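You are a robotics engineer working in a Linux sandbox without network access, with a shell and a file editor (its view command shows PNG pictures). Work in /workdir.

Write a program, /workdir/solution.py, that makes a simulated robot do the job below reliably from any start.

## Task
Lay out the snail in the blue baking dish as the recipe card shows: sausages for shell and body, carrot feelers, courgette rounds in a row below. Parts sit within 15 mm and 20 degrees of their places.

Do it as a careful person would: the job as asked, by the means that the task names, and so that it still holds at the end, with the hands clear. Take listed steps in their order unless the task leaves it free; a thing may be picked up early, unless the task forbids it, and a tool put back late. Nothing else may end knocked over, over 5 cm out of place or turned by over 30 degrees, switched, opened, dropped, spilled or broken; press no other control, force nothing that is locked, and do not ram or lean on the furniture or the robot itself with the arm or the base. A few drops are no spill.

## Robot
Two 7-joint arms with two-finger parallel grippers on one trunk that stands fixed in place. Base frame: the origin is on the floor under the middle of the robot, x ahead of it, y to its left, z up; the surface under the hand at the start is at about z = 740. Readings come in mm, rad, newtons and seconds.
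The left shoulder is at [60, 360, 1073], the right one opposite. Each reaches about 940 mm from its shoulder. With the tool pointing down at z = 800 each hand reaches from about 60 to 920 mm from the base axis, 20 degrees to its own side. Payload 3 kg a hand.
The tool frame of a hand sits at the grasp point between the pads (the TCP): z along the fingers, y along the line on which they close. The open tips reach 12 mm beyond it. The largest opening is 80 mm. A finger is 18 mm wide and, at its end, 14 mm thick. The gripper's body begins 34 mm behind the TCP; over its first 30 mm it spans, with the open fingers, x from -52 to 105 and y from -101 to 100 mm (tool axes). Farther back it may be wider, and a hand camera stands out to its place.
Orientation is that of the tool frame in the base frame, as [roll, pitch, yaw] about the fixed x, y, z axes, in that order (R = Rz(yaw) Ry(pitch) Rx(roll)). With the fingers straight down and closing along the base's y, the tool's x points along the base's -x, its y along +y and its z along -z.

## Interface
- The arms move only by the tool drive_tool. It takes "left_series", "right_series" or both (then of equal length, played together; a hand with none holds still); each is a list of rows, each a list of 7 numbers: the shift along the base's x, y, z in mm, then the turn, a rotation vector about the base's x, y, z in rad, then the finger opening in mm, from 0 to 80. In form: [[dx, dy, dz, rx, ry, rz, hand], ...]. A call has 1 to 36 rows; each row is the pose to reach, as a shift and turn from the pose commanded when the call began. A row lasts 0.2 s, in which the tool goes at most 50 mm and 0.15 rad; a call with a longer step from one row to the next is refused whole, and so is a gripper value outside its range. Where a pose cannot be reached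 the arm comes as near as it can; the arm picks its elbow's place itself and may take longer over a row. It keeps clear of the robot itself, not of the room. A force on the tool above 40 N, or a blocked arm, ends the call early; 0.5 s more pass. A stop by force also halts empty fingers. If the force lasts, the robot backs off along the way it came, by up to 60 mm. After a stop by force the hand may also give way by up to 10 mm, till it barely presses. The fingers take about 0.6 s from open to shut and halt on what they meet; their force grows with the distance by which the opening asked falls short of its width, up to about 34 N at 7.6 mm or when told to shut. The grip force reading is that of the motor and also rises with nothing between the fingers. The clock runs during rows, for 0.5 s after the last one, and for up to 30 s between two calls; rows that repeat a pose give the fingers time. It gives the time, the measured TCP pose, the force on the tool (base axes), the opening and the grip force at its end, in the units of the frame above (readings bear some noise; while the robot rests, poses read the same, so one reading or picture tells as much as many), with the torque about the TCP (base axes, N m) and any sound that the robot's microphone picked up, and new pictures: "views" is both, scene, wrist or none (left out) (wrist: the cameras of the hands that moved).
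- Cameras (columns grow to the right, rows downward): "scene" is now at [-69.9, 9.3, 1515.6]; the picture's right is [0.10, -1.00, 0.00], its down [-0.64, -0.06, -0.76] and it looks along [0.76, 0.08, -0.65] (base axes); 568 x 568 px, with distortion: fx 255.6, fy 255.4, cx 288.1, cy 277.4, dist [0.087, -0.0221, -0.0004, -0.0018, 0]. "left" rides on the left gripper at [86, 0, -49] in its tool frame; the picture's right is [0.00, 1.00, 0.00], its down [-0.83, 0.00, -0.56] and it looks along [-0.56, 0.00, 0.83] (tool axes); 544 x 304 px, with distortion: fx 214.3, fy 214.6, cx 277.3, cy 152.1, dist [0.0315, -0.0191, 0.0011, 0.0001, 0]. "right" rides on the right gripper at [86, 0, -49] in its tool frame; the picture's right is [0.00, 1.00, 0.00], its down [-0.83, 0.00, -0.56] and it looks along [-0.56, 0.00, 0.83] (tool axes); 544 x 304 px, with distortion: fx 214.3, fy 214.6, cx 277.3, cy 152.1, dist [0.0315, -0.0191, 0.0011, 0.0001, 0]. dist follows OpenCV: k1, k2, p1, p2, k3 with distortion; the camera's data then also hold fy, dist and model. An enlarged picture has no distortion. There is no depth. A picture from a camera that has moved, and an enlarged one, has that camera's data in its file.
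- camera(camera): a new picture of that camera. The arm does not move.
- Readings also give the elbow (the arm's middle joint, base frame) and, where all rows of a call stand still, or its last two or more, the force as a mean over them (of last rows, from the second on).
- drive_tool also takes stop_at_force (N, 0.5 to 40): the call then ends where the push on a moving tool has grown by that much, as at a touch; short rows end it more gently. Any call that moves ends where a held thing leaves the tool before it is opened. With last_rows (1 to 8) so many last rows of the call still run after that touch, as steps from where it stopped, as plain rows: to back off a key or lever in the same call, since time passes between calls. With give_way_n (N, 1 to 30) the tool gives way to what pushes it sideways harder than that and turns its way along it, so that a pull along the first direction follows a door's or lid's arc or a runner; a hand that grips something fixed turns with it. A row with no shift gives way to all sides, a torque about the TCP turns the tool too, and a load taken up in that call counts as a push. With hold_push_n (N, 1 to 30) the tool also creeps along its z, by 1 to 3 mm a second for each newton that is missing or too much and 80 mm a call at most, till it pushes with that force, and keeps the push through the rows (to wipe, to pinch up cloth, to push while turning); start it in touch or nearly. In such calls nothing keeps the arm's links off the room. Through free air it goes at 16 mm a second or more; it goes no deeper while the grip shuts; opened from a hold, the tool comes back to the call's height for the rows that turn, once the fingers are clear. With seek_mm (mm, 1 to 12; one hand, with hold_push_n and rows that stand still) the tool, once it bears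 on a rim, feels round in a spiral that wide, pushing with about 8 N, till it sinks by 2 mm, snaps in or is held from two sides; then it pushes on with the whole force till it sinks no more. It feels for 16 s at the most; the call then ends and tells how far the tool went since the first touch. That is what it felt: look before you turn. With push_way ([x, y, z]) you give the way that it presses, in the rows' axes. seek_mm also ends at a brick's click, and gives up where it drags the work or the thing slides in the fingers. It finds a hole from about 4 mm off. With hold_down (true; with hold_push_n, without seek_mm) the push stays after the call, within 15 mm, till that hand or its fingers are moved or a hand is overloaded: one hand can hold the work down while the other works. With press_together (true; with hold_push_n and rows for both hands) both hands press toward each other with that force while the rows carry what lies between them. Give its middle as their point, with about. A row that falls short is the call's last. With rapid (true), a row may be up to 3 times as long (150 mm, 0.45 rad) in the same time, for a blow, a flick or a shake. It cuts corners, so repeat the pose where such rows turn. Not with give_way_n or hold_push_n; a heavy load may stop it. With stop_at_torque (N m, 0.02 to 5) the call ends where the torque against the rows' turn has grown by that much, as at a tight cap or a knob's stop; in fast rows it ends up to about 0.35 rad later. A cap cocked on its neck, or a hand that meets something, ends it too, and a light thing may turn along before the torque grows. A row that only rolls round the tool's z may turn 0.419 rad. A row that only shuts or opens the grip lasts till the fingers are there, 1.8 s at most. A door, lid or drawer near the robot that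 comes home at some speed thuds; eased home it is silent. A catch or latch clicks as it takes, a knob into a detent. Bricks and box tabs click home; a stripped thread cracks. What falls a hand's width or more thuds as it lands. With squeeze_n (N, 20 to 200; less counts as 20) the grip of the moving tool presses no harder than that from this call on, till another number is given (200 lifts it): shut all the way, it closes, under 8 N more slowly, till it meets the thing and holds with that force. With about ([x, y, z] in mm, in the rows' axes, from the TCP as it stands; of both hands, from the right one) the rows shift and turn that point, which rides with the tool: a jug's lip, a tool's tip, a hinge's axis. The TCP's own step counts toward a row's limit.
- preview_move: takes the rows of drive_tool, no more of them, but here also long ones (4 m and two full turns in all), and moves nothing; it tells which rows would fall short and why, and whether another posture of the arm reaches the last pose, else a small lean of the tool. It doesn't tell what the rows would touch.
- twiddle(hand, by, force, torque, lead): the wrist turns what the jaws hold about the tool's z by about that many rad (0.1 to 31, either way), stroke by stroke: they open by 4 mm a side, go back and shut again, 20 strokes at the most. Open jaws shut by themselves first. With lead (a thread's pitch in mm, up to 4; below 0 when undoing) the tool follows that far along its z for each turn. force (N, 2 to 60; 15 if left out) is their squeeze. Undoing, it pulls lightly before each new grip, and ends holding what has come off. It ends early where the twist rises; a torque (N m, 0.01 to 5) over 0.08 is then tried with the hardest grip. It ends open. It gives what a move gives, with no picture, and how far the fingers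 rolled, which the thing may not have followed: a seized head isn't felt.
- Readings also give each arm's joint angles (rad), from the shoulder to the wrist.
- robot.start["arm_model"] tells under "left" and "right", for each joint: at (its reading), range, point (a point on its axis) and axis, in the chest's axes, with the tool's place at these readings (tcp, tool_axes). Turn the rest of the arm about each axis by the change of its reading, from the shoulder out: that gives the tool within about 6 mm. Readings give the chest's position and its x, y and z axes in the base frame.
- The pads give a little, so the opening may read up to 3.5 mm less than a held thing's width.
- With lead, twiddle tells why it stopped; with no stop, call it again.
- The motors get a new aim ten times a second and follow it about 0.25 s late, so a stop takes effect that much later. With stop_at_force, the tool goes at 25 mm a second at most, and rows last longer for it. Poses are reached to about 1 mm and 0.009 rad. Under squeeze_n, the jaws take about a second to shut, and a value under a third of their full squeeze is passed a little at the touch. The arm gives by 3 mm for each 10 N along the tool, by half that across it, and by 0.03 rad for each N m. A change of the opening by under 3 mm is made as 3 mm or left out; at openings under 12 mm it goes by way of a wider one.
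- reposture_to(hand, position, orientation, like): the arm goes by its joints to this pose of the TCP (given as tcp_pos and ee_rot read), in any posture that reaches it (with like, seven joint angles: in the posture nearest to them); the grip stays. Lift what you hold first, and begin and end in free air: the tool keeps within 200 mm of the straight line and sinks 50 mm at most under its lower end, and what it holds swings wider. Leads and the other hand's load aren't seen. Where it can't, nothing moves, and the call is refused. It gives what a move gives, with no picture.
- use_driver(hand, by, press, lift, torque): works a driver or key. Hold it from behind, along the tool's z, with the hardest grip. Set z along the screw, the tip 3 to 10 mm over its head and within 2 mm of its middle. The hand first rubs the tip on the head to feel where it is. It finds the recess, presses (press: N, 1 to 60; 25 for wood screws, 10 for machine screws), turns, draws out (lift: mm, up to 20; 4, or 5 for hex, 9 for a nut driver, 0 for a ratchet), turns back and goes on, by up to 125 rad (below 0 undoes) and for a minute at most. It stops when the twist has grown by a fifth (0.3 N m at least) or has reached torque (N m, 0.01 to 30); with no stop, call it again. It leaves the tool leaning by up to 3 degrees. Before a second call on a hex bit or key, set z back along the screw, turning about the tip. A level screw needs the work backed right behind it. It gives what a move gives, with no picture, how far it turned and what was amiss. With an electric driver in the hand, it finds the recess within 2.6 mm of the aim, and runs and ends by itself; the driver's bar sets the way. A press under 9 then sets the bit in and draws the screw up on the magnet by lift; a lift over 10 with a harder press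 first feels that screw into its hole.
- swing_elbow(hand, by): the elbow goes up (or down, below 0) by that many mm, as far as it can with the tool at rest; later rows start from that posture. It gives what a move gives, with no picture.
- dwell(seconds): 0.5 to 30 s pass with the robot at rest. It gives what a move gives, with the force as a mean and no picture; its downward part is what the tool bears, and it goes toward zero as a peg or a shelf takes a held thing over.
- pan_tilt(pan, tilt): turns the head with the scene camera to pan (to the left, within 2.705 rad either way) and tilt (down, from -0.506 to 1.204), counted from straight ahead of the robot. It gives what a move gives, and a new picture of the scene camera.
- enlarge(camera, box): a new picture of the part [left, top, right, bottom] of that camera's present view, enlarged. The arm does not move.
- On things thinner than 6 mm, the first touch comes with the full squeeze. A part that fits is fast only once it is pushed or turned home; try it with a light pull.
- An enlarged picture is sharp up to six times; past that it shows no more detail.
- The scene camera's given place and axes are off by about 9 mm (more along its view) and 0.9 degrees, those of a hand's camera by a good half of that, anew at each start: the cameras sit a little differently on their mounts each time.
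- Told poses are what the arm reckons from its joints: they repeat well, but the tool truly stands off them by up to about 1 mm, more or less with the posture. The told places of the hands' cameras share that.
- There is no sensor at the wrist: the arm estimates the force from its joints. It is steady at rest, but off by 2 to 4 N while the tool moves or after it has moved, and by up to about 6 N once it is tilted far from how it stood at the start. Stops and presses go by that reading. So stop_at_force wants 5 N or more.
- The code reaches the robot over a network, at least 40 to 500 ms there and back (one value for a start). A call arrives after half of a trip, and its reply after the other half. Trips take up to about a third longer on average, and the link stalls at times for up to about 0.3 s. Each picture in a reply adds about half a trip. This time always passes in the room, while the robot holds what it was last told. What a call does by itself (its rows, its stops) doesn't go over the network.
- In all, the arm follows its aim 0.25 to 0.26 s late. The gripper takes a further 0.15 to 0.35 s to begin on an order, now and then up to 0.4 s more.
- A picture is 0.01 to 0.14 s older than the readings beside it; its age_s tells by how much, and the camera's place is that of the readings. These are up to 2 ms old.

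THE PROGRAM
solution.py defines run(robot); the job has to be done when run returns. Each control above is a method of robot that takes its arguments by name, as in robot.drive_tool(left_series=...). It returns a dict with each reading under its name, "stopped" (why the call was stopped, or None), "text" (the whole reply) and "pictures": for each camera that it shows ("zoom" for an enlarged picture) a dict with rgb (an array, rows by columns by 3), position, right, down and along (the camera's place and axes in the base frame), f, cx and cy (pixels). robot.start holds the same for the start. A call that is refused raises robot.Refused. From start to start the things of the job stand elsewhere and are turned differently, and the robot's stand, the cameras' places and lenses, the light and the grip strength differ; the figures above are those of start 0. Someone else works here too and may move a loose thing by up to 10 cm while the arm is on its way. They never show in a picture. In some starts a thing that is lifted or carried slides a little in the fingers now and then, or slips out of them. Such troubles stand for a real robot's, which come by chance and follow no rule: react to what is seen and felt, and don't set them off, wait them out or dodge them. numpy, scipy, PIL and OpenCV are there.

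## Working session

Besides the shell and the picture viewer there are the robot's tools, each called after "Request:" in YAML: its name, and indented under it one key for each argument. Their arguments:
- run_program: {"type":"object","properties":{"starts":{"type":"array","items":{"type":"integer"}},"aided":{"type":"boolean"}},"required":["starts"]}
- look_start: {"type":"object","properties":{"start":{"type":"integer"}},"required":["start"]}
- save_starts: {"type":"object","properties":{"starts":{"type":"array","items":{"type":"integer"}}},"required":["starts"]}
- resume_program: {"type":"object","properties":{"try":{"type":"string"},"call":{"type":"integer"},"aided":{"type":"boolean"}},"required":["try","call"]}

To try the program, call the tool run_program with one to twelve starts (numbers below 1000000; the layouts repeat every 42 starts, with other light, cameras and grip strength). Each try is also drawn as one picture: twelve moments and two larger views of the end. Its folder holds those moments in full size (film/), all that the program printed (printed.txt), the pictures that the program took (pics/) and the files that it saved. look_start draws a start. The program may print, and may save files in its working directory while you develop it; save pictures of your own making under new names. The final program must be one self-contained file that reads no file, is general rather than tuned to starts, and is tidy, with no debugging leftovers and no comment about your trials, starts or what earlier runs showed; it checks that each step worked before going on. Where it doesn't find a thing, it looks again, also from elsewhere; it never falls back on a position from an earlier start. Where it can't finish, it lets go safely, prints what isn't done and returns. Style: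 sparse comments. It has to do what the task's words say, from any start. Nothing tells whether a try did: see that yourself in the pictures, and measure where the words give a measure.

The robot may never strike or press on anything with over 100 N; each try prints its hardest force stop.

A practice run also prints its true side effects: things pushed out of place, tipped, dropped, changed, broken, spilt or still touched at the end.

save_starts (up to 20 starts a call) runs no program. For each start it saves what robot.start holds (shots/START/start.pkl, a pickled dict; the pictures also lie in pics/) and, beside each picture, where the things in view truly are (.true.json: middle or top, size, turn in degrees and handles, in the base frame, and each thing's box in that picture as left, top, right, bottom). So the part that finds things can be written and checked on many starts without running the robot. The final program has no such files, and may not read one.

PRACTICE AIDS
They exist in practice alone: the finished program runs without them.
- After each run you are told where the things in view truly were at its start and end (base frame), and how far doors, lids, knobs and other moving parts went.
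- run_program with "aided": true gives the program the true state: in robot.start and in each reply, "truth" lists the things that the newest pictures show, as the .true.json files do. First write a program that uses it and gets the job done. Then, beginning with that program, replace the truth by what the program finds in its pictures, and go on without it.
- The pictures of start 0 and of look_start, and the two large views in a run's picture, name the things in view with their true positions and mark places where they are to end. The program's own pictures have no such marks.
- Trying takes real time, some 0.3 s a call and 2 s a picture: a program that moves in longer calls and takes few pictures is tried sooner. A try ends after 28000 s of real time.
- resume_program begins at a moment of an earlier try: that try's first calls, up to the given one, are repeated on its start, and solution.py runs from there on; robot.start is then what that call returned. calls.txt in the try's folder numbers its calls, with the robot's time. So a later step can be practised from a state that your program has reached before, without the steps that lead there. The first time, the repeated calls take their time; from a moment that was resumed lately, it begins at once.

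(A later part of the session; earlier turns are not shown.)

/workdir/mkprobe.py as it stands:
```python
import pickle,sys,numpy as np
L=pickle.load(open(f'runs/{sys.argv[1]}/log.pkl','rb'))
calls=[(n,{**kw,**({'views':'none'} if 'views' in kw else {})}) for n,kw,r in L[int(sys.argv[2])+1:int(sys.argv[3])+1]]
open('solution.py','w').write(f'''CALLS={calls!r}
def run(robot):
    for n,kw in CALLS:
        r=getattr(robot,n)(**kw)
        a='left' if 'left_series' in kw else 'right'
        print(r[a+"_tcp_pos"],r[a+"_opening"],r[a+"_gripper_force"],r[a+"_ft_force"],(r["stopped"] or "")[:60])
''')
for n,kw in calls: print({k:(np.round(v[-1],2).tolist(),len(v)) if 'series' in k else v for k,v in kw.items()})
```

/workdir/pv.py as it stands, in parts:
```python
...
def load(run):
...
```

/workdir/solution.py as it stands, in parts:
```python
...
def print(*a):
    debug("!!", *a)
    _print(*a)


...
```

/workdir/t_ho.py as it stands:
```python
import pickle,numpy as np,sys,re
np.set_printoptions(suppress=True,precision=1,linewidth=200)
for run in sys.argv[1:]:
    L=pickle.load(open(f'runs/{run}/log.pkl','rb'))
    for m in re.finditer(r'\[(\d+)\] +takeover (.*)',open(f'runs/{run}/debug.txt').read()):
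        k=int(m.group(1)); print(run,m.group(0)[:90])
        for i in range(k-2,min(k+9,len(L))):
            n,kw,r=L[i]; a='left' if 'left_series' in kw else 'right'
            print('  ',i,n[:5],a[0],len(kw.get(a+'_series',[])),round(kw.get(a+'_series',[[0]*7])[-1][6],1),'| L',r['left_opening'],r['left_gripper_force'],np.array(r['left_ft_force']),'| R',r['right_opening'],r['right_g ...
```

Request:
run_program:
  starts: [38,152,194,115,134,130]

```text
start 38: the program ran to its end; ended at 768 s after 245 calls; force stops 0; side effects: none; picture: runs/064_start38/film.png
truly, at the start (base frame, mm): tight curled sausage middle [484.0, -39.0, 749.0], turned -69.0 degrees; horseshoe sausage middle [740.0, 225.0, 761.0], turned 0.0 degrees; short curved sausage middle [462.0, 149.0, 749.0], turned -12.0 degrees; short curved sausage middle [727.0, 381.0, 761.0], turned -162.0 degrees; long curved sausage middle [633.0, 338.0, 761.0], turned -88.0 degrees; long curved sausage middle [488.0, 425.0, 749.0], turned -134.0 degrees; straight sausage middle [569.0, -439.0, 761.0], turned -83.0 degrees; straight sausage middle [755.0, -473.0, 758.0], turned 114.0 degrees; carrot stick middle [765.0, -340.0, 758.0], turned -106.0 degrees; carrot stick middle [637.0, -425.0, 758.0], turned -142.0 degrees; courgette round middle [749.0, -277.0, 759.0], turned 1.0 degrees; courgette round middle [829.0, -437.0, 759.0], turned 152.0 degrees; courgette round middle [847.0, -369.0, 756.0], turned -118.0 degrees; courgette round middle [667.0, -294.0, 759.0], turned -170.0 degrees; courgette round middle [451.0, -229.0, 747.0], turned -70.0 degrees; courgette round middle [605.0, -347.0, 759.0], turned 160.0 degrees
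truly, at the end (base frame, mm): tight curled sausage middle [707.0, -6.0, 767.0], turned -179.0 degrees; horseshoe sausage middle [689.0, 34.0, 767.0], turned 1.0 degrees; short curved sausage middle [746.0, -30.0, 767.0], turned -135.0 degrees; short curved sausage middle [665.0, -28.0, 767.0], turned 134.0 degrees; long curved sausage middle [738.0, 59.0, 767.0], turned -45.0 degrees; long curved sausage middle [639.0, 58.0, 767.0], turned 45.0 degrees; straight sausage middle [621.0, -46.0, 767.0], turned -90.0 degrees; straight sausage middle [659.0, -117.0, 767.0], turned 158.0 degrees; carrot stick middle [742.0, -117.0, 764.0], turned -162.0 degrees; carrot stick middle [733.0, -168.0, 764.0], turned 140.0 degrees; courgette round middle [578.0, -30.0, 765.0], turned -6.0 degrees; courgette round middle [579.0, 70.0, 765.0], turned 59.0 degrees; courgette round middle [577.0, 120.0, 765.0], turned -147.0 degrees; courgette round middle [574.0, -79.0, 765.0], turned 50.0 degrees; courgette round middle [577.0, -130.0, 765.0], turned -152.0 degrees; courgette round middle [578.0, 20.0, 765.0], turned 161.0 degrees
Every part of the snail is in its place.

start 152: the program ran to its end; ended at 917 s after 300 calls; force stops 0; side effects: none; picture: runs/064_start152/film.png
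truly, at the start (base frame, mm): tight curled sausage middle [512.0, 358.0, 749.0], turned 126.0 degrees; horseshoe sausage middle [790.0, 325.0, 761.0], turned 0.0 degrees; short curved sausage middle [508.0, 162.0, 749.0], turned 149.0 degrees; short curved sausage middle [760.0, 437.0, 761.0], turned 151.0 degrees; long curved sausage middle [899.0, 426.0, 755.0], turned -91.0 degrees; long curved sausage middle [586.0, 469.0, 761.0], turned -27.0 degrees; straight sausage middle [570.0, -300.0, 761.0], turned 26.0 degrees; straight sausage middle [823.0, -343.0, 761.0], turned 131.0 degrees; carrot stick middle [897.0, -226.0, 756.0], turned 141.0 degrees; carrot stick middle [850.0, -252.0, 758.0], turned -90.0 degrees; courgette round middle [780.0, -163.0, 759.0], turned -60.0 degrees; courgette round middle [785.0, -247.0, 759.0], turned -40.0 degrees; courgette round middle [713.0, -158.0, 759.0], turned -110.0 degrees; courgette round middle [746.0, -373.0, 754.0], turned 37.0 degrees; courgette round middle [491.0, -180.0, 747.0], turned 156.0 degrees; courgette round middle [680.0, -358.0, 759.0], turned -48.0 degrees
truly, at the end (base frame, mm): tight curled sausage middle [754.0, 93.0, 767.0], turned -179.0 degrees; horseshoe sausage middle [738.0, 135.0, 767.0], turned 1.0 degrees; short curved sausage middle [715.0, 68.0, 767.0], turned 136.0 degrees; short curved sausage middle [792.0, 71.0, 767.0], turned -134.0 degrees; long curved sausage middle [687.0, 160.0, 767.0], turned 45.0 degrees; long curved sausage middle [789.0, 157.0, 767.0], turned -46.0 degrees; straight sausage middle [669.0, 57.0, 767.0], turned 90.0 degrees; straight sausage middle [706.0, -16.0, 767.0], turned -22.0 degrees; carrot stick middle [786.0, -70.0, 764.0], turned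 144.0 degrees; carrot stick middle [790.0, -17.0, 764.0], turned -162.0 degrees; courgette round middle [627.0, 20.0, 765.0], turned 96.0 degrees; courgette round middle [622.0, 121.0, 765.0], turned 68.0 degrees; courgette round middle [624.0, -81.0, 765.0], turned 5.0 degrees; courgette round middle [626.0, 216.0, 765.0], turned 117.0 degrees; courgette round middle [625.0, 68.0, 765.0], turned -3.0 degrees; courgette round middle [628.0, 169.0, 765.0], turned -150.0 degrees
Every part of the snail is in its place.

start 194: the program ran to its end; ended at 857 s after 289 calls; force stops 0; side effects: snail curl2 broken; picture: runs/064_start194/film.png
truly, at the start (base frame, mm): tight curled sausage middle [511.0, 358.0, 749.0], turned 126.0 degrees; horseshoe sausage middle [790.0, 325.0, 761.0], turned 0.0 degrees; short curved sausage middle [508.0, 162.0, 749.0], turned 149.0 degrees; short curved sausage middle [760.0, 437.0, 761.0], turned 151.0 degrees; long curved sausage middle [899.0, 427.0, 755.0], turned -91.0 degrees; long curved sausage middle [585.0, 469.0, 761.0], turned -27.0 degrees; straight sausage middle [570.0, -300.0, 761.0], turned 26.0 degrees; straight sausage middle [823.0, -343.0, 761.0], turned 131.0 degrees; carrot stick middle [897.0, -225.0, 756.0], turned 141.0 degrees; carrot stick middle [850.0, -252.0, 758.0], turned -90.0 degrees; courgette round middle [780.0, -163.0, 759.0], turned -60.0 degrees; courgette round middle [785.0, -247.0, 759.0], turned -40.0 degrees; courgette round middle [713.0, -158.0, 759.0], turned -110.0 degrees; courgette round middle [746.0, -372.0, 754.0], turned 37.0 degrees; courgette round middle [491.0, -180.0, 747.0], turned 156.0 degrees; courgette round middle [680.0, -358.0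, 759.0], turned -47.0 degrees
truly, at the end (base frame, mm): tight curled sausage middle [755.0, 93.0, 767.0], turned -179.0 degrees; horseshoe sausage middle [738.0, 134.0, 767.0], turned 0.0 degrees; short curved sausage middle [716.0, 72.0, 767.0], turned 135.0 degrees; short curved sausage middle [793.0, 71.0, 767.0], turned -134.0 degrees; long curved sausage middle [689.0, 162.0, 767.0], turned 46.0 degrees; long curved sausage middle [788.0, 160.0, 767.0], turned -45.0 degrees; straight sausage middle [668.0, 58.0, 767.0], turned 90.0 degrees; straight sausage middle [707.0, -15.0, 767.0], turned -22.0 degrees; carrot stick middle [782.0, -72.0, 764.0], turned 139.0 degrees; carrot stick middle [791.0, -16.0, 764.0], turned -162.0 degrees; courgette round middle [627.0, 20.0, 765.0], turned -47.0 degrees; courgette round middle [627.0, 120.0, 765.0], turned 40.0 degrees; courgette round middle [626.0, -79.0, 765.0], turned -1.0 degrees; courgette round middle [625.0, 220.0, 765.0], turned -3.0 degrees; courgette round middle [623.0, 72.0, 765.0], turned 155.0 degrees; courgette round middle [626.0, 171.0, 765.0], turned -106.0 degrees
Every part of the snail is in its place.

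start 115: the program ran to its end; ended at 830 s after 248 calls; force stops 0; side effects: none; picture: runs/064_start115/film.png
truly, at the start (base frame, mm): tight curled sausage middle [606.0, 364.0, 761.0], turned 48.0 degrees; horseshoe sausage middle [796.0, 329.0, 761.0], turned 162.0 degrees; short curved sausage middle [460.0, 335.0, 749.0], turned 147.0 degrees; short curved sausage middle [696.0, 504.0, 758.0], turned -106.0 degrees; long curved sausage middle [663.0, 297.0, 761.0], turned 180.0 degrees; long curved sausage middle [600.0, 512.0, 754.0], turned 178.0 degrees; straight sausage middle [524.0, -265.0, 761.0], turned -97.0 degrees; straight sausage middle [740.0, -322.0, 761.0], turned 0.0 degrees; carrot stick middle [728.0, -169.0, 758.0], turned 164.0 degrees; carrot stick middle [675.0, -373.0, 746.0], turned -7.0 degrees; courgette round middle [849.0, -350.0, 755.0], turned -88.0 degrees; courgette round middle [741.0, -221.0, 759.0], turned 178.0 degrees; courgette round middle [817.0, -240.0, 759.0], turned 83.0 degrees; courgette round middle [670.0, -247.0, 759.0], turned 60.0 degrees; courgette round middle [486.0, -42.0, 754.0], turned 143.0 degrees; courgette round middle [605.0, -247.0, 759.0], turned 160.0 degrees
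truly, at the end (base frame, mm): tight curled sausage middle [700.0, 95.0, 767.0], turned -178.0 degrees; horseshoe sausage middle [687.0, 134.0, 767.0], turned -2.0 degrees; short curved sausage middle [667.0, 68.0, 767.0], turned 136.0 degrees; short curved sausage middle [740.0, 75.0, 767.0], turned -136.0 degrees; long curved sausage middle [642.0, 164.0, 767.0], turned 42.0 degrees; long curved sausage middle [738.0, 158.0, 767.0], turned -45.0 degrees; straight sausage middle [620.0, 58.0, 767.0], turned -90.0 degrees; straight sausage middle [659.0, -15.0, 767.0], turned -22.0 degrees; carrot stick middle [743.0, -15.0, 764.0], turned 18.0 degrees; carrot stick middle [731.0, -69.0, 764.0], turned -40.0 degrees; courgette round middle [575.0, 221.0, 765.0], turned -106.0 degrees; courgette round middle [577.0, 71.0, 765.0], turned 172.0 degrees; courgette round middle [573.0, 123.0, 765.0], turned 93.0 degrees; courgette round middle [576.0, 22.0, 765.0], turned -8.0 degrees; courgette round middle [575.0, -79.0, 765.0], turned -173.0 degrees; courgette round middle [576.0, -27.0, 765.0], turned 165.0 degrees
Every part of the snail is in its place.

start 134: the program ran to its end; ended at 595 s after 199 calls; force stops 0; side effects: none; picture: runs/064_start134/film.png
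truly, at the start (base frame, mm): tight curled sausage middle [534.0, 450.0, 761.0], turned -135.0 degrees; horseshoe sausage middle [737.0, 477.0, 761.0], turned -77.0 degrees; short curved sausage middle [446.0, 327.0, 749.0], turned -161.0 degrees; short curved sausage middle [633.0, 522.0, 761.0], turned 25.0 degrees; long curved sausage middle [853.0, 516.0, 757.0], turned 107.0 degrees; long curved sausage middle [614.0, 616.0, 754.0], turned -4.0 degrees; straight sausage middle [533.0, -202.0, 761.0], turned 91.0 degrees; straight sausage middle [714.0, -234.0, 761.0], turned 110.0 degrees; carrot stick middle [810.0, -144.0, 758.0], turned -35.0 degrees; carrot stick middle [837.0, -68.0, 758.0], turned -113.0 degrees; courgette round middle [650.0, -209.0, 759.0], turned -62.0 degrees; courgette round middle [793.0, -248.0, 759.0], turned -42.0 degrees; courgette round middle [737.0, -148.0, 759.0], turned -19.0 degrees; courgette round middle [730.0, -60.0, 759.0], turned -33.0 degrees; courgette round middle [459.0, -3.0, 747.0], turned -93.0 degrees; courgette round middle [465.0, -85.0, 747.0], turned 7.0 degrees
truly, at the end (base frame, mm): tight curled sausage middle [704.0, 194.0, 767.0], turned -180.0 degrees; horseshoe sausage middle [687.0, 234.0, 767.0], turned 1.0 degrees; short curved sausage middle [744.0, 171.0, 767.0], turned -134.0 degrees; short curved sausage middle [664.0, 170.0, 767.0], turned 134.0 degrees; long curved sausage middle [738.0, 257.0, 767.0], turned -45.0 degrees; long curved sausage middle [638.0, 259.0, 767.0], turned 45.0 degrees; straight sausage middle [620.0, 157.0, 767.0], turned 90.0 degrees; straight sausage middle [658.0, 83.0, 767.0], turned -22.0 degrees; carrot stick middle [742.0, 82.0, 764.0], turned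 18.0 degrees; carrot stick middle [732.0, 31.0, 764.0], turned 141.0 degrees; courgette round middle [574.0, 270.0, 765.0], turned -166.0 degrees; courgette round middle [576.0, 316.0, 765.0], turned 11.0 degrees; courgette round middle [572.0, 220.0, 765.0], turned -178.0 degrees; courgette round middle [577.0, 168.0, 765.0], turned -18.0 degrees; courgette round middle [574.0, 19.0, 765.0], turned 139.0 degrees; courgette round middle [573.0, 120.0, 765.0], turned -31.0 degrees
Every part of the snail is in its place.

start 130: the program ran to its end; ended at 658 s after 216 calls; force stops 0; side effects: none; picture: runs/064_start130/film.png
truly, at the start (base frame, mm): tight curled sausage middle [567.0, 501.0, 761.0], turned 75.0 degrees; horseshoe sausage middle [790.0, 425.0, 761.0], turned 0.0 degrees; short curved sausage middle [665.0, 435.0, 761.0], turned -32.0 degrees; short curved sausage middle [776.0, 596.0, 761.0], turned 84.0 degrees; long curved sausage middle [800.0, 502.0, 761.0], turned 0.0 degrees; long curved sausage middle [668.0, 582.0, 761.0], turned -178.0 degrees; straight sausage middle [504.0, -128.0, 749.0], turned -109.0 degrees; straight sausage middle [807.0, -254.0, 761.0], turned -149.0 degrees; carrot stick middle [911.0, -232.0, 746.0], turned 77.0 degrees; carrot stick middle [886.0, -122.0, 758.0], turned -109.0 degrees; courgette round middle [819.0, -80.0, 759.0], turned -20.0 degrees; courgette round middle [822.0, -171.0, 759.0], turned -148.0 degrees; courgette round middle [720.0, -75.0, 759.0], turned 10.0 degrees; courgette round middle [709.0, -256.0, 759.0], turned 94.0 degrees; courgette round middle [655.0, -75.0, 759.0], turned 110.0 degrees; courgette round middle [664.0, -134.0, 759.0], turned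 -18.0 degrees
truly, at the end (base frame, mm): tight curled sausage middle [749.0, 191.0, 767.0], turned 178.0 degrees; horseshoe sausage middle [738.0, 234.0, 767.0], turned 0.0 degrees; short curved sausage middle [791.0, 171.0, 767.0], turned -137.0 degrees; short curved sausage middle [716.0, 165.0, 767.0], turned 136.0 degrees; long curved sausage middle [787.0, 259.0, 767.0], turned -46.0 degrees; long curved sausage middle [687.0, 258.0, 767.0], turned 46.0 degrees; straight sausage middle [669.0, 157.0, 767.0], turned -90.0 degrees; straight sausage middle [707.0, 84.0, 767.0], turned -22.0 degrees; carrot stick middle [781.0, 33.0, 764.0], turned 140.0 degrees; carrot stick middle [792.0, 84.0, 764.0], turned -162.0 degrees; courgette round middle [625.0, 223.0, 765.0], turned -45.0 degrees; courgette round middle [626.0, 269.0, 765.0], turned -57.0 degrees; courgette round middle [622.0, 122.0, 765.0], turned -117.0 degrees; courgette round middle [624.0, 318.0, 765.0], turned 29.0 degrees; courgette round middle [625.0, 20.0, 765.0], turned -138.0 degrees; courgette round middle [626.0, 168.0, 765.0], turned -162.0 degrees
Every part of the snail is in its place.
```

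```bash
cd /workdir; grep -H "light grips\|turn over\|takeover\|set-down\|opening" runs/064_start*/debug.txt | cut -c10-170; python t_ho.py 064_start194 064_start152
```

```text
start115/debug.txt:[130]    set-down stop [-0.4 -0.2  2. ] 
start115/debug.txt:[149]    set-down stop [-0.4 -0.2  1.7] 
start115/debug.txt:[159]   turn over short [695.9 -33.9 767. ] cost 5.1 left [-24.7  10.4   5.9]
start115/debug.txt:[165]    takeover cost 3.5 width 19.5 [626.4 -13.9 972.3] [ 24.7 -10.4   7.9]
start115/debug.txt:[171]    light grips 14.600000000000001 17.9 10.3 | 14.997819868105239 18.2 10.7
start134/debug.txt:[101]    opening 45.9 for 51.7
start152/debug.txt:[69]    set-down stop [0.3 0.3 2.1] 
start152/debug.txt:[110]   turn over tight [742.9 -34.  767. ] cost 2.3 right [ 4.3 -0.   5.9]
start152/debug.txt:[113]    opening 45.7 for 51.7
start152/debug.txt:[115]    takeover cost 1.5 width 23.3 [602.1  13.  919.6] [-0.  -1.9  7.9]
start152/debug.txt:[121]    opening 24.1 for 23.3
start152/debug.txt:[121]    light grips 43.2 47.2 10.1 | 18.848551341185154 24.1 12.9
start152/debug.txt:[146]    opening 45.4 for 51.7
start152/debug.txt:[218]   turn over short [742.3 -33.9 767. ] cost 4.7 left [-24.7  10.4   5.9]
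start152/debug.txt:[223]    takeover cost 3.5 width 19.5 [625.7 -14.2 971.3] [ 24.7 -10.4   7.9]
start152/debug.txt:[229]    light grips 13.3 16.6 8.8 | 14.997819868105239 17.6 8.3
start152/debug.txt:[287]    opening 12.2 for 17.0
start152/debug.txt:[289]    set-down stop [-0.2  0.9  3.5] 
start194/debug.txt:[108]   turn over tight [744.9 -33.3 767. ] cost 2.3 right [4.3 0.  5.9]
start194/debug.txt:[111]    opening 45.1 for 51.7
start194/debug.txt:[113]    takeover cost 1.5 width 23.3 [602.   13.5 919. ] [-0.  -1.9  7.9]
start194/debug.txt:[119]    opening 23.8 for 23.3
start194/debug.txt:[119]    light grips 42.6 46.5 11.2 | 18.848551341185154 23.8 11.7
start194/debug.txt:[144]    opening 44.4 for 51.7
start194/debug.txt:[207]   turn over short [744.3 -32.6 767. ] cost 4.7 left [-24.7  10.4   5.9]
start194/debug.txt:[212]    takeover cost 3.5 width 19.5 [626.4 -13.9 971.7] [ 24.7 -10.4   7.9]
start194/debug.txt:[218]    light grips 13.2 16.4 9.3 | 14.997819868105239 17.8 7.6
start38/debug.txt:[98]    opening 47.1 for 51.5
start38/debug.txt:[113]    opening 47.4 for 51.7
start38/debug.txt:[140]   turn over long [ 694.1 -133.1  767. ] cost 1.3 right [-24.3 -11.1   5.9]
start38/debug.txt:[145]    takeover cost 1.1 width 19.2 [621.4  13.5 976.5] [23.6 11.1 13.8]
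start38/debug.txt:[151]    light grips 14.899999999999999 18.3 9.8 | 14.748495489049734 18.3 12.1
064_start194 [113]    takeover cost 1.5 width 23.3 [602.   13.5 919. ] [-0.  -1.9  7.9]
   111 drive r 1 0.0 | L 27.3 0.0 [2.2 1.5 1.8] | R 45.1 19.0 [-1.1  0.4 -1.2] 
   112 drive r 4 0.0 | L 27.3 0.1 [1.4 2.2 0.4] | R 45.1 19.4 [-1.  -0.1  0. ] 
   113 drive r 16 0.0 | L 27.3 0.0 [2.  4.1 1.9] | R 45.1 19.2 [-0.5  1.7  0. ] 
   114 drive l 18 34.3 | L 34.3 0.1 [-4.9  0.3 -0.9] | R 45.1 19.2 [-0.2  0.1 -1.2] 
   115 drive l 4 34.3 | L 34.3 0.0 [-6.  -0.4 -2.7] | R 45.1 19.7 [-0.2  0.1 -1.2] 
   116 drive r 1 42.6 | L 34.3 0.2 [-5.8 -0.5 -2.5] | R 46.5 10.8 [-0.5 -0.5 -0.9] 
   117 drive r 1 42.6 | L 34.3 0.0 [-6.  -0.3 -2.6] | R 46.5 11.2 [-1.  -0.4 -1.4] 
   118 drive l 1 18.8 | L 23.4 14.8 [-4.5 -1.8 -1.8] | R 46.9 12.4 [-1.6 -0.3 -0.1] 
   119 drive l 1 18.8 | L 23.8 11.7 [-4.6 -1.5 -1.8] | R 46.5 12.1 [-1.5 -0.3  1.7] 
   120 drive r 1 59.7 | L 22.8 10.4 [-4.8  0.2 -1.4] | R 59.8 0.1 [-1.9  1.1 -1. ] 
   121 drive l 1 0.0 | L 22.0 19.0 [-4.8  0.4 -1.5] | R 59.8 0.0 [-1.9  1.1 -1. ] 
064_start194 [212]    takeover cost 3.5 width 19.5 [626.4 -13.9 971.7] [ 24.7 -10.4   7.9]
   210 drive l 1 0.0 | L 16.1 21.2 [3.7 1.5 0.3] | R 23.1 0.0 [-1.  -0.1 -0.5] 
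   211 drive l 4 0.0 | L 15.7 21.0 [1.  1.7 0. ] | R 23.1 0.1 [-0.7 -0.1 -0.3] 
   212 drive l 18 0.0 | L 15.7 20.6 [-3.4 -2.6 -1.4] | R 23.1 0.1 [0.  0.  0.4] 
   213 drive r 21 30.5 | L 15.7 20.7 [-3.9 -1.  -4.1] | R 30.1 0.0 [-0.6 -0.2  0.5] 
   214 drive r 4 30.5 | L 15.7 20.7 [-3.2 -1.3 -2.5] | R 30.1 0.1 [-0.9  0.4 -0.1] 
   215 drive l 1 13.2 | L 16.4 10.1 [-3.1 -2.  -3.6] | R 30.1 0.0 [-0.9  0.4 -0.1] 
   216 drive l 1 13.2 | L 16.4 9.3 [-3.9 -2.5 -3.1] | R 30.1 0.0 [-0.8  0.3 -0.1] 
   217 drive r 1 15.0 | L 16.8 10.5 [-5.2 -1.1 -5.4] | R 17.8 8.2 [-0.2  0.9  2.4] 
   218 drive r 1 15.0 | L 16.8 11.1 [-5.3 -1.2 -5.9] | R 17.8 7.6 [-0.2  1.1  3. ] 
   219 drive l 1 27.5 | L 28.0 0.6 [-5.1 -1.4 -1.9] | R 16.8 5.6 [-0.9  1.   0. ] 
   220 drive r 1 0.0 | L 28.0 0.2 [-5.  -1.3 -2. ] | R 15.7 16.9 [-0.8  1.1 -0.1] 
064_start152 [115]    takeover cost 1.5 width 23.3 [602.1  13.  919.6] [-0.  -1.9  7.9]
   113 drive r 1 0.0 | L 27.7 0.0 [-0.3 -0.2 -0.6] | R 45.7 19.4 [-0.8  1.   1. ] 
   114 drive r 4 0.0 | L 27.7 0.0 [-0.3 -0.3 -0.2] | R 45.7 20.1 [0.1 1.3 1.5] 
   115 drive r 16 0.0 | L 27.7 0.0 [-0.4 -0.3 -0.5] | R 45.7 19.8 [-1.8  3.7 -1.3] 
   116 drive l 18 34.3 | L 34.6 0.0 [-1.5 -1.1 -1.3] | R 45.7 19.9 [-0.6  3.1 -0.6] 
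   117 drive l 4 34.3 | L 34.6 0.0 [-1.  -0.6 -0.9] | R 45.7 19.5 [-0.2  3.3 -0.8] 
   118 drive r 1 43.2 | L 34.6 0.0 [-1.  -0.6 -0.9] | R 47.2 10.0 [-1.7  1.9  0. ] 
   119 drive r 1 43.2 | L 34.6 0.0 [-1.  -0.5 -0.8] | R 47.2 10.1 [-1.7  1.9  0.2] 
   120 drive l 1 18.8 | L 23.8 12.1 [ 0.1 -1.  -0.9] | R 47.5 13.6 [-2.5  2.6 -0.4] 
   121 drive l 1 18.8 | L 24.1 12.9 [-0.2 -1.  -0.8] | R 47.2 12.8 [-2.   2.8 -0.5] 
   122 drive r 1 59.7 | L 23.0 11.1 [ 0.  -0.1 -1.1] | R 59.4 0.0 [-2.3  2.   0.2] 
   123 drive l 1 0.0 | L 22.0 19.9 [ 0.  -0.1 -1. ] | R 59.4 0.1 [-2.4  2.1  0.1] 
064_start152 [223]    takeover cost 3.5 width 19.5 [625.7 -14.2 971.3] [ 24.7 -10.4   7.9]
   221 drive l 1 0.0 | L 16.2 22.6 [ 0.2 -1.4 -0.1] | R 23.8 0.0 [-1.   0.5  1.9] 
   222 drive l 4 0.0 | L 15.8 21.9 [ 0.2 -2.3 -1.1] | R 23.8 0.0 [-0.7  0.1  1.5] 
   223 drive l 18 0.0 | L 15.8 22.1 [-1.3 -2.8 -1.1] | R 23.8 0.1 [0.4 0.4 1.5] 
   224 drive r 21 30.5 | L 15.8 22.6 [-0.2 -2.8 -0.8] | R 30.6 0.1 [-2.2  3.3 -0.1] 
   225 drive r 4 30.5 | L 15.8 22.1 [-0.2 -2.7 -0.7] | R 30.6 0.0 [-2.4  2.8 -0.8] 
   226 drive l 1 13.3 | L 16.6 8.9 [-0.2 -2.6 -0.7] | R 30.6 0.1 [-2.3  2.9 -0.9] 
   227 drive l 1 13.3 | L 16.6 8.8 [-0.2 -2.6 -0.7] | R 30.6 0.1 [-2.4  2.8 -0.8] 
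   228 drive r 1 15.0 | L 16.9 10.8 [-3.9 -1.9 -4.4] | R 17.6 8.5 [0.7 3.2 2.2] 
   229 drive r 1 15.0 | L 16.9 10.7 [-3.9 -1.9 -4.3] | R 17.6 8.3 [0.8 3.  2.1] 
   230 drive l 1 27.5 | L 28.1 0.0 [-1.7 -2.2 -0.6] | R 16.9 7.2 [ 0.   2.7 -0.8] 
   231 drive r 1 0.0 | L 28.4 0.6 [-2.4 -2.1 -2. ] | R 16.2 17.9 [0.9 3.5 0.6] 
```

```bash
cd /workdir; cat > t_calls.py <<'EOF'
import pickle,numpy as np,sys
np.set_printoptions(suppress=True,precision=1,linewidth=200)
L=pickle.load(open(f'runs/{sys.argv[1]}/log.pkl','rb'))
for i in range(int(sys.argv[2]),int(sys.argv[3])+1):
    n,kw,r=L[i]; a='left' if 'left_series' in kw or kw.get('hand')=='left' else 'right'
    print(i,n[:5],a[0],len(kw.get(a+'_series',[])),round(kw.get(a+'_series',[[0]*7])[-1][6],1),np.array(r[a+'_tcp_pos']),r[a+'_opening'],r[a+'_gripper_force'],np.array(r[a+'_ft_force']),(r['stopped'] or '')[:40])
EOF
sed -n '/\[17[0-9]\]/,/\[26[0-9]\]/p' runs/064_start194/debug.txt | cut -c1-130; python t_calls.py 064_start194 219 250 | awk '$5==0 || $5=="0.0" || NR<3'; python t_calls.py 064_start194 190 200; cp solution.py tmp/dev_064.py; python mkprobe.py 064_start194 209 219 >/dev/null
```

```text
[175]    inspection: long [740.2 -43.6 767. ] pale 0.15
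[175] ('long', -85.2, -27.5, 135) try 2
[175]   left takes long [740.2 -43.6 767. ] tilt 0 cost 2.5 direct True lean 0
[180]    aim cost 2.1 shift [-2.  6. -0.]
[183]   left takes short [759.8 438.5 761. ] tilt 0 cost 1.9 direct True lean 0
[187]    aim cost 1.7 shift [ 2. -4. -0.]
[190]   right takes short [507.4 162.4 749. ] tilt 0 cost 0.4 direct True lean 0
[207]    inspection: short [744.3 -32.6 767. ] pale 0.52
[207]   turn over short [744.3 -32.6 767. ] cost 4.7 left [-24.7  10.4   5.9]
[212]    takeover cost 3.5 width 19.5 [626.4 -13.9 971.7] [ 24.7 -10.4   7.9]
[218]    light grips 13.2 16.4 9.3 | 14.997819868105239 17.8 7.6
[223]    held 0.34 [0.  0.3 0.8] [-4.5  0.   0. ] 15.7
[226]    untangle right
[232]    untangle left
[237]    inspection: short [745.3 -34.5 767. ] pale 0.15
[237] ('short', -4.4, -0.5, -135) try 2
[237]   left takes short [745.3 -34.5 767. ] tilt 0 cost 1.6 direct True lean 0
[251]   right takes straight [ 570.4 -299.1  761. ] tilt 0 cost 0.1 direct True lean 0
[258]   right takes straight [ 823.1 -342.   761. ] tilt 0 cost 0.0 direct True lean 0
[266]    track horseshoe [737.9 135.4 767. ] known True 2.8 0.02
219 drive l 1 27.5 [600.1   0.1 925.2] 28.0 0.6 [-5.1 -1.4 -1.9] 
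220 drive r 1 0.0 [626.4 -13.6 971.7] 15.7 16.9 [-0.8  1.1 -0.1] 
223 drive r 28 0.0 [728.4 -13.5 824.4] 15.7 17.1 [ 0.  -0.4 -0.7] 
224 drive r 4 0.0 [728.9 -13.5 776.7] 15.7 17.6 [-0.5 -0.7  2.1] 
228 repos r 0 0 [ 589.7 -560.4 1010.4] 22.8 0.1 [ 0.7  0.6 -1. ] 
234 repos l 0 0 [ 590.1  559.4 1009.7] 28.0 0.0 [ 2.3  1.3 -0.3] 
240 drive l 1 0.0 [736.2 -29.7 773.1] 16.1 20.8 [ 2.   2.3 -1.1] 
241 drive l 7 0.0 [707.7  77.4 822.7] 15.7 21.5 [3.4 2.6 0.8] 
242 drive l 3 0.0 [706.8  77.7 774.5] 15.7 21.0 [2.1 3.2 0.6] 
190 drive l 4 23.5 [787.7  62.3 846.4] 23.4 0.0 [2.4 0.7 1.1] 
191 drive l 18 23.5 [ 589.7  560.  1009.8] 23.4 0.0 [ 0.6  1.7 -0.7] 
192 drive r 25 33.5 [500.7 170.2 804.6] 33.6 0.0 [-0.4 -0.2 -2.1] 
193 drive r 3 33.5 [500.8 170.2 754.6] 33.6 0.0 [ 0.  -0.3  0.6] 
194 drive r 1 0.0 [500.8 170.2 754.5] 17.1 20.5 [ 0.  -0.3  0.6] 
195 drive r 24 0.0 [704.1  -3.6 822. ] 16.1 21.4 [-0.3 -0.1 -1.5] 
196 drive r 6 0.0 [749.9 -43.5 822.5] 16.1 20.9 [-1.2 -0.6 -0.9] 
197 drive r 3 0.0 [750.  -43.1 773.9] 16.1 21.3 [ 0.3 -0.5  0.5] 
198 drive r 1 23.5 [750.  -43.1 774. ] 23.1 0.0 [ 0.3 -0.5  0.7] 
199 drive r 4 23.5 [750.1 -43.2 846.3] 23.1 0.1 [ 0.5  0.  -1.2] 
200 drive r 22 23.5 [683.   26.9 910.8] 23.1 0.0 [ 0.3 -0.2 -0.4] 
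```

Request:
resume_program:
  try: "064_start194"
  call: 209

```text
start 194: the program ran to its end; ended at 652 s after 10 calls; force stops 0; side effects: snail curl2 broken; snail curl2 is still touched; picture: runs/065_start194/film.png
truly, at the start (base frame, mm): tight curled sausage middle [511.0, 358.0, 749.0], turned 126.0 degrees; horseshoe sausage middle [790.0, 325.0, 761.0], turned 0.0 degrees; short curved sausage middle [508.0, 162.0, 749.0], turned 149.0 degrees; short curved sausage middle [760.0, 437.0, 761.0], turned 151.0 degrees; long curved sausage middle [899.0, 427.0, 755.0], turned -91.0 degrees; long curved sausage middle [585.0, 469.0, 761.0], turned -27.0 degrees; straight sausage middle [570.0, -300.0, 761.0], turned 26.0 degrees; straight sausage middle [823.0, -343.0, 761.0], turned 131.0 degrees; carrot stick middle [897.0, -225.0, 756.0], turned 141.0 degrees; carrot stick middle [850.0, -252.0, 758.0], turned -90.0 degrees; courgette round middle [780.0, -163.0, 759.0], turned -60.0 degrees; courgette round middle [785.0, -247.0, 759.0], turned -40.0 degrees; courgette round middle [713.0, -158.0, 759.0], turned -110.0 degrees; courgette round middle [746.0, -372.0, 754.0], turned 37.0 degrees; courgette round middle [491.0, -180.0, 747.0], turned 156.0 degrees; courgette round middle [680.0, -358.0, 759.0], turned -47.0 degrees
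truly, at the end (base frame, mm): tight curled sausage middle [755.0, 93.0, 767.0], turned -179.0 degrees; horseshoe sausage middle [738.0, 134.0, 767.0], turned 0.0 degrees; short curved sausage middle [608.0, -5.0, 950.0], turned 0.0 degrees; short curved sausage middle [793.0, 71.0, 767.0], turned -134.0 degrees; long curved sausage middle [689.0, 162.0, 767.0], turned 46.0 degrees; long curved sausage middle [788.0, 160.0, 767.0], turned -45.0 degrees; straight sausage middle [570.0, -300.0, 761.0], turned 26.0 degrees; straight sausage middle [823.0, -343.0, 761.0], turned 131.0 degrees; carrot stick middle [898.0, -225.0, 756.0], turned 141.0 degrees; carrot stick middle [850.0, -252.0, 758.0], turned -90.0 degrees; courgette round middle [627.0, 20.0, 765.0], turned -47.0 degrees; courgette round middle [627.0, 120.0, 765.0], turned 40.0 degrees; courgette round middle [626.0, -79.0, 765.0], turned -1.0 degrees; courgette round middle [625.0, 220.0, 765.0], turned -3.0 degrees; courgette round middle [623.0, 72.0, 765.0], turned 155.0 degrees; courgette round middle [626.0, 171.0, 765.0], turned -106.0 degrees
[726.9, -11.4, 773.1] 16.1 21.3 [3.8, 1.5, 0.5] 
[727.2, -12.5, 823.0] 15.7 20.2 [1.0, 1.7, 0.0] 
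[600.3, 0.3, 925.6] 15.7 21.1 [-3.2, -2.6, -1.5] 
[626.1, -83.3, 971.4] 30.1 0.0 [-0.4, -0.2, 0.9] 
[626.2, -13.8, 972.0] 30.1 0.1 [-0.4, 0.4, 0.3] 
[600.5, 0.2, 925.3] 16.4 10.0 [-4.0, 0.3, -1.6] 
[600.5, 0.1, 925.2] 16.4 10.1 [-3.2, -0.8, -3.4] 
[625.9, -13.6, 972.5] 17.8 7.7 [-0.8, -0.2, 2.3] 
[626.1, -13.8, 972.0] 17.8 8.2 [-0.9, 0.2, 3.4] 
[599.4, 0.4, 925.0] 27.6 0.0 [-4.7, -0.2, -2.3]
```

```bash
cd /workdir; printf 'def run(robot):\n    robot.dwell(seconds=0.5)\n' > solution.py
```

```text
(no output)
```

Request:
resume_program:
  try: "064_start194"
  call: 209

```text
start 194: the program ran to its end; ended at 633 s after 1 calls; force stops 0; side effects: none; picture: runs/066_start194/film.png
truly, at the start (base frame, mm): tight curled sausage middle [511.0, 358.0, 749.0], turned 126.0 degrees; horseshoe sausage middle [790.0, 325.0, 761.0], turned 0.0 degrees; short curved sausage middle [508.0, 162.0, 749.0], turned 149.0 degrees; short curved sausage middle [760.0, 437.0, 761.0], turned 151.0 degrees; long curved sausage middle [899.0, 427.0, 755.0], turned -91.0 degrees; long curved sausage middle [585.0, 469.0, 761.0], turned -27.0 degrees; straight sausage middle [570.0, -300.0, 761.0], turned 26.0 degrees; straight sausage middle [823.0, -343.0, 761.0], turned 131.0 degrees; carrot stick middle [897.0, -225.0, 756.0], turned 141.0 degrees; carrot stick middle [850.0, -252.0, 758.0], turned -90.0 degrees; courgette round middle [780.0, -163.0, 759.0], turned -60.0 degrees; courgette round middle [785.0, -247.0, 759.0], turned -40.0 degrees; courgette round middle [713.0, -158.0, 759.0], turned -110.0 degrees; courgette round middle [746.0, -372.0, 754.0], turned 37.0 degrees; courgette round middle [491.0, -180.0, 747.0], turned 156.0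 degrees; courgette round middle [680.0, -358.0, 759.0], turned -47.0 degrees
truly, at the end (base frame, mm): tight curled sausage middle [755.0, 93.0, 767.0], turned -179.0 degrees; horseshoe sausage middle [738.0, 134.0, 767.0], turned 0.0 degrees; short curved sausage middle [744.0, -34.0, 767.0], turned -46.0 degrees; short curved sausage middle [793.0, 71.0, 767.0], turned -134.0 degrees; long curved sausage middle [689.0, 162.0, 767.0], turned 46.0 degrees; long curved sausage middle [788.0, 160.0, 767.0], turned -45.0 degrees; straight sausage middle [570.0, -300.0, 761.0], turned 26.0 degrees; straight sausage middle [823.0, -343.0, 761.0], turned 131.0 degrees; carrot stick middle [898.0, -225.0, 756.0], turned 141.0 degrees; carrot stick middle [850.0, -252.0, 758.0], turned -90.0 degrees; courgette round middle [627.0, 20.0, 765.0], turned -47.0 degrees; courgette round middle [627.0, 120.0, 765.0], turned 40.0 degrees; courgette round middle [626.0, -79.0, 765.0], turned -1.0 degrees; courgette round middle [625.0, 220.0, 765.0], turned -3.0 degrees; courgette round middle [623.0, 72.0, 765.0], turned 155.0 degrees; courgette round middle [626.0, 171.0, 765.0], turned -106.0 degrees
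```

```bash
cd /workdir; python mkprobe.py 064_start194 209 216 >/dev/null
```

```text
(no output)
```

Request:
resume_program:
  try: "064_start194"
  call: 209

```text
start 194: the program ran to its end; ended at 649 s after 7 calls; force stops 0; side effects: snail curl2 broken; snail curl2 is still touched; picture: runs/067_start194/film.png
truly, at the start (base frame, mm): tight curled sausage middle [511.0, 358.0, 749.0], turned 126.0 degrees; horseshoe sausage middle [790.0, 325.0, 761.0], turned 0.0 degrees; short curved sausage middle [508.0, 162.0, 749.0], turned 149.0 degrees; short curved sausage middle [760.0, 437.0, 761.0], turned 151.0 degrees; long curved sausage middle [899.0, 427.0, 755.0], turned -91.0 degrees; long curved sausage middle [585.0, 469.0, 761.0], turned -27.0 degrees; straight sausage middle [570.0, -300.0, 761.0], turned 26.0 degrees; straight sausage middle [823.0, -343.0, 761.0], turned 131.0 degrees; carrot stick middle [897.0, -225.0, 756.0], turned 141.0 degrees; carrot stick middle [850.0, -252.0, 758.0], turned -90.0 degrees; courgette round middle [780.0, -163.0, 759.0], turned -60.0 degrees; courgette round middle [785.0, -247.0, 759.0], turned -40.0 degrees; courgette round middle [713.0, -158.0, 759.0], turned -110.0 degrees; courgette round middle [746.0, -372.0, 754.0], turned 37.0 degrees; courgette round middle [491.0, -180.0, 747.0], turned 156.0 degrees; courgette round middle [680.0, -358.0, 759.0], turned -47.0 degrees
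truly, at the end (base frame, mm): tight curled sausage middle [755.0, 93.0, 767.0], turned -179.0 degrees; horseshoe sausage middle [738.0, 134.0, 767.0], turned 0.0 degrees; short curved sausage middle [609.0, -5.0, 952.0], turned 0.0 degrees; short curved sausage middle [793.0, 71.0, 767.0], turned -134.0 degrees; long curved sausage middle [689.0, 162.0, 767.0], turned 46.0 degrees; long curved sausage middle [788.0, 160.0, 767.0], turned -45.0 degrees; straight sausage middle [570.0, -300.0, 761.0], turned 26.0 degrees; carrot stick middle [898.0, -225.0, 756.0], turned 141.0 degrees; carrot stick middle [850.0, -252.0, 758.0], turned -90.0 degrees; courgette round middle [627.0, 20.0, 765.0], turned -47.0 degrees; courgette round middle [627.0, 120.0, 765.0], turned 40.0 degrees; courgette round middle [626.0, -79.0, 765.0], turned -1.0 degrees; courgette round middle [625.0, 220.0, 765.0], turned -3.0 degrees; courgette round middle [623.0, 72.0, 765.0], turned 155.0 degrees; courgette round middle [626.0, 171.0, 765.0], turned -106.0 degrees; courgette round middle [628.0, -29.0, 765.0], turned 165.0 degrees
[726.9, -11.4, 773.1] 16.1 21.3 [3.8, 1.5, 0.5] 
[727.2, -12.5, 823.0] 15.7 20.2 [1.0, 1.7, 0.0] 
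[600.3, 0.3, 925.6] 15.7 21.1 [-3.2, -2.6, -1.5] 
[626.1, -83.3, 971.4] 30.1 0.0 [-0.4, -0.2, 0.9] 
[626.2, -13.8, 972.0] 30.1 0.1 [-0.4, 0.4, 0.3] 
[600.5, 0.2, 925.3] 16.4 10.0 [-4.0, 0.3, -1.6] 
[600.5, 0.1, 925.2] 16.4 10.1 [-3.2, -0.8, -3.4]
```

```bash
cd /workdir; python mkprobe.py 064_start194 209 210 >/dev/null
```

```text
(no output)
```

Request:
resume_program:
  try: "064_start194"
  call: 209

```text
start 194: the program ran to its end; ended at 633 s after 1 calls; force stops 0; side effects: snail curl2 broken; snail curl2 is still touched; picture: runs/068_start194/film.png
truly, at the start (base frame, mm): tight curled sausage middle [511.0, 358.0, 749.0], turned 126.0 degrees; horseshoe sausage middle [790.0, 325.0, 761.0], turned 0.0 degrees; short curved sausage middle [508.0, 162.0, 749.0], turned 149.0 degrees; short curved sausage middle [760.0, 437.0, 761.0], turned 151.0 degrees; long curved sausage middle [899.0, 427.0, 755.0], turned -91.0 degrees; long curved sausage middle [585.0, 469.0, 761.0], turned -27.0 degrees; straight sausage middle [570.0, -300.0, 761.0], turned 26.0 degrees; straight sausage middle [823.0, -343.0, 761.0], turned 131.0 degrees; carrot stick middle [897.0, -225.0, 756.0], turned 141.0 degrees; carrot stick middle [850.0, -252.0, 758.0], turned -90.0 degrees; courgette round middle [780.0, -163.0, 759.0], turned -60.0 degrees; courgette round middle [785.0, -247.0, 759.0], turned -40.0 degrees; courgette round middle [713.0, -158.0, 759.0], turned -110.0 degrees; courgette round middle [746.0, -372.0, 754.0], turned 37.0 degrees; courgette round middle [491.0, -180.0, 747.0], turned 156.0 degrees; courgette round middle [680.0, -358.0, 759.0], turned -47.0 degrees
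truly, at the end (base frame, mm): tight curled sausage middle [755.0, 93.0, 767.0], turned -179.0 degrees; horseshoe sausage middle [738.0, 134.0, 767.0], turned 0.0 degrees; short curved sausage middle [743.0, -35.0, 768.0], turned -47.0 degrees; short curved sausage middle [793.0, 71.0, 767.0], turned -134.0 degrees; long curved sausage middle [689.0, 162.0, 767.0], turned 46.0 degrees; long curved sausage middle [788.0, 160.0, 767.0], turned -45.0 degrees; straight sausage middle [570.0, -300.0, 761.0], turned 26.0 degrees; straight sausage middle [823.0, -343.0, 761.0], turned 131.0 degrees; carrot stick middle [898.0, -225.0, 756.0], turned 141.0 degrees; carrot stick middle [850.0, -252.0, 758.0], turned -90.0 degrees; courgette round middle [627.0, 20.0, 765.0], turned -47.0 degrees; courgette round middle [627.0, 120.0, 765.0], turned 40.0 degrees; courgette round middle [626.0, -79.0, 765.0], turned -1.0 degrees; courgette round middle [625.0, 220.0, 765.0], turned -3.0 degrees; courgette round middle [623.0, 72.0, 765.0], turned 155.0 degrees; courgette round middle [626.0, 171.0, 765.0], turned -106.0 degrees
[726.9, -11.4, 773.1] 16.1 21.3 [3.8, 1.5, 0.5]
```

```bash
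cd /workdir; cat > t_grip.py <<'EOF'
import glob,re,pickle,numpy as np
out={}
for f in sorted(glob.glob('runs/0[4-6]*_start*/log.pkl')):
    s=int(re.search(r'start(\d+)',f).group(1))
    if s in out: continue
    try: L=pickle.load(open(f,'rb'))
    except Exception as e: continue
    g=[(r[a+'_opening'],r[a+'_gripper_force']) for n,kw,r in L for a in ('left','right') if a+'_series' in kw and kw[a+'_series'][-1][6]==0 and r[a+'_opening']>8 and 'squeeze_n' in kw]
    g=np.array(g)
    if len(g)>16: out[s]=(np.median(g[:7,1]),np.median(g[(g[:,0]>14)&(g[:,0]<24),1]),np.max(g[(g[:,0]>14)&(g[:,0]<24),1]))
print(' '.join(f'{a:.1f}/{b:.1f}/{c:.1f}' for a,b,c in sorted(out.values())))
EOF
python t_grip.py; grep -n "opening < 4\|set_grip" src/*.py
```

```text
11.9/15.1/21.1 12.7/18.2/19.3 12.8/16.6/18.2 13.1/17.8/19.0 13.6/17.4/18.3 13.8/17.0/19.2 13.8/17.9/19.1 13.8/18.4/19.5 13.9/17.6/18.6 14.2/16.9/20.5 14.3/16.1/19.3 14.6/16.8/17.7 15.3/17.1/18.7 15.4/17.4/18.4 15.4/18.0/19.3 15.5/17.3/18.7 15.6/16.7/18.6 15.7/14.9/17.3 15.7/15.0/20.1 15.7/16.1/18.9 15.7/16.4/18.4 15.7/17.7/19.1 15.7/18.5/20.3 15.8/16.4/17.7 15.9/18.2/19.9 16.1/16.0/19.6 16.1/16.6/19.8 16.1/17.3/17.9 16.1/19.2/20.7 16.2/16.7/17.5 16.2/17.0/18.2 16.4/16.3/17.7 16.6/16.1/17.7 16.7/16.9/18.1 16.7/17.1/18.3 16.7/17.6/18.8 16.8/15.9/19.5 16.9/16.5/17.2 17.1/15.8/17.9 17.1/17.6/19.3 17.2/16.4/18.8 17.2/17.2/18.3 17.3/17.3/19.7 17.4/16.6/19.1 17.5/17.2/19.8 17.7/17.6/20.4 17.7/18.2/19.4 17.7/18.3/19.0 17.8/16.6/20.6 17.8/16.9/18.7 17.8/18.1/18.8 17.9/17.6/19.2 17.9/18.4/20.8 18.1/15.6/20.0 18.2/17.6/19.6 18.3/18.1/19.5 18.4/18.5/19.7 18.7/15.2/19.0 18.8/17.2/19.0 18.9/18.2/19.7 19.0/17.7/19.0 20.1/20.0/20.1 20.6/21.1/21.5 20.7/20.9/21.5 20.8/20.9/21.3 20.9/21.3/21.6 21.6/21.9/22.4 21.8/22.1/22.2 22.0/22.2/22.5 22.1/22.0/22.5
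src/c_arm.py:94:    def set_grip(self, opening):
src/e_job.py:159:            arm.set_grip(arm.grip)
src/e_job.py:180:        arm.set_grip(opening)
src/e_job.py:183:            arm.set_grip(min(grasp.opening, arm.opening + WIDE_RELEASE))
src/e_job.py:244:        if arm.opening < 4:
src/e_job.py:272:        if stop and (arm.p[2] > p[2] + 9 or arm.opening < 4):
src/e_job.py:280:        arm.set_grip(max(width, arm.opening + 1) + gap)
src/e_job.py:340:            giver.set_grip(giver.opening + 2 - LIGHT_PINCH)
src/e_job.py:344:            giver.set_grip(giver.hold.width[0] + 2 * RELEASE)
src/e_job.py:345:            taker.set_grip(0)
src/e_job.py:390:                arm.set_grip(0)
src/e_job.py:391:                if arm.opening < 4:
```

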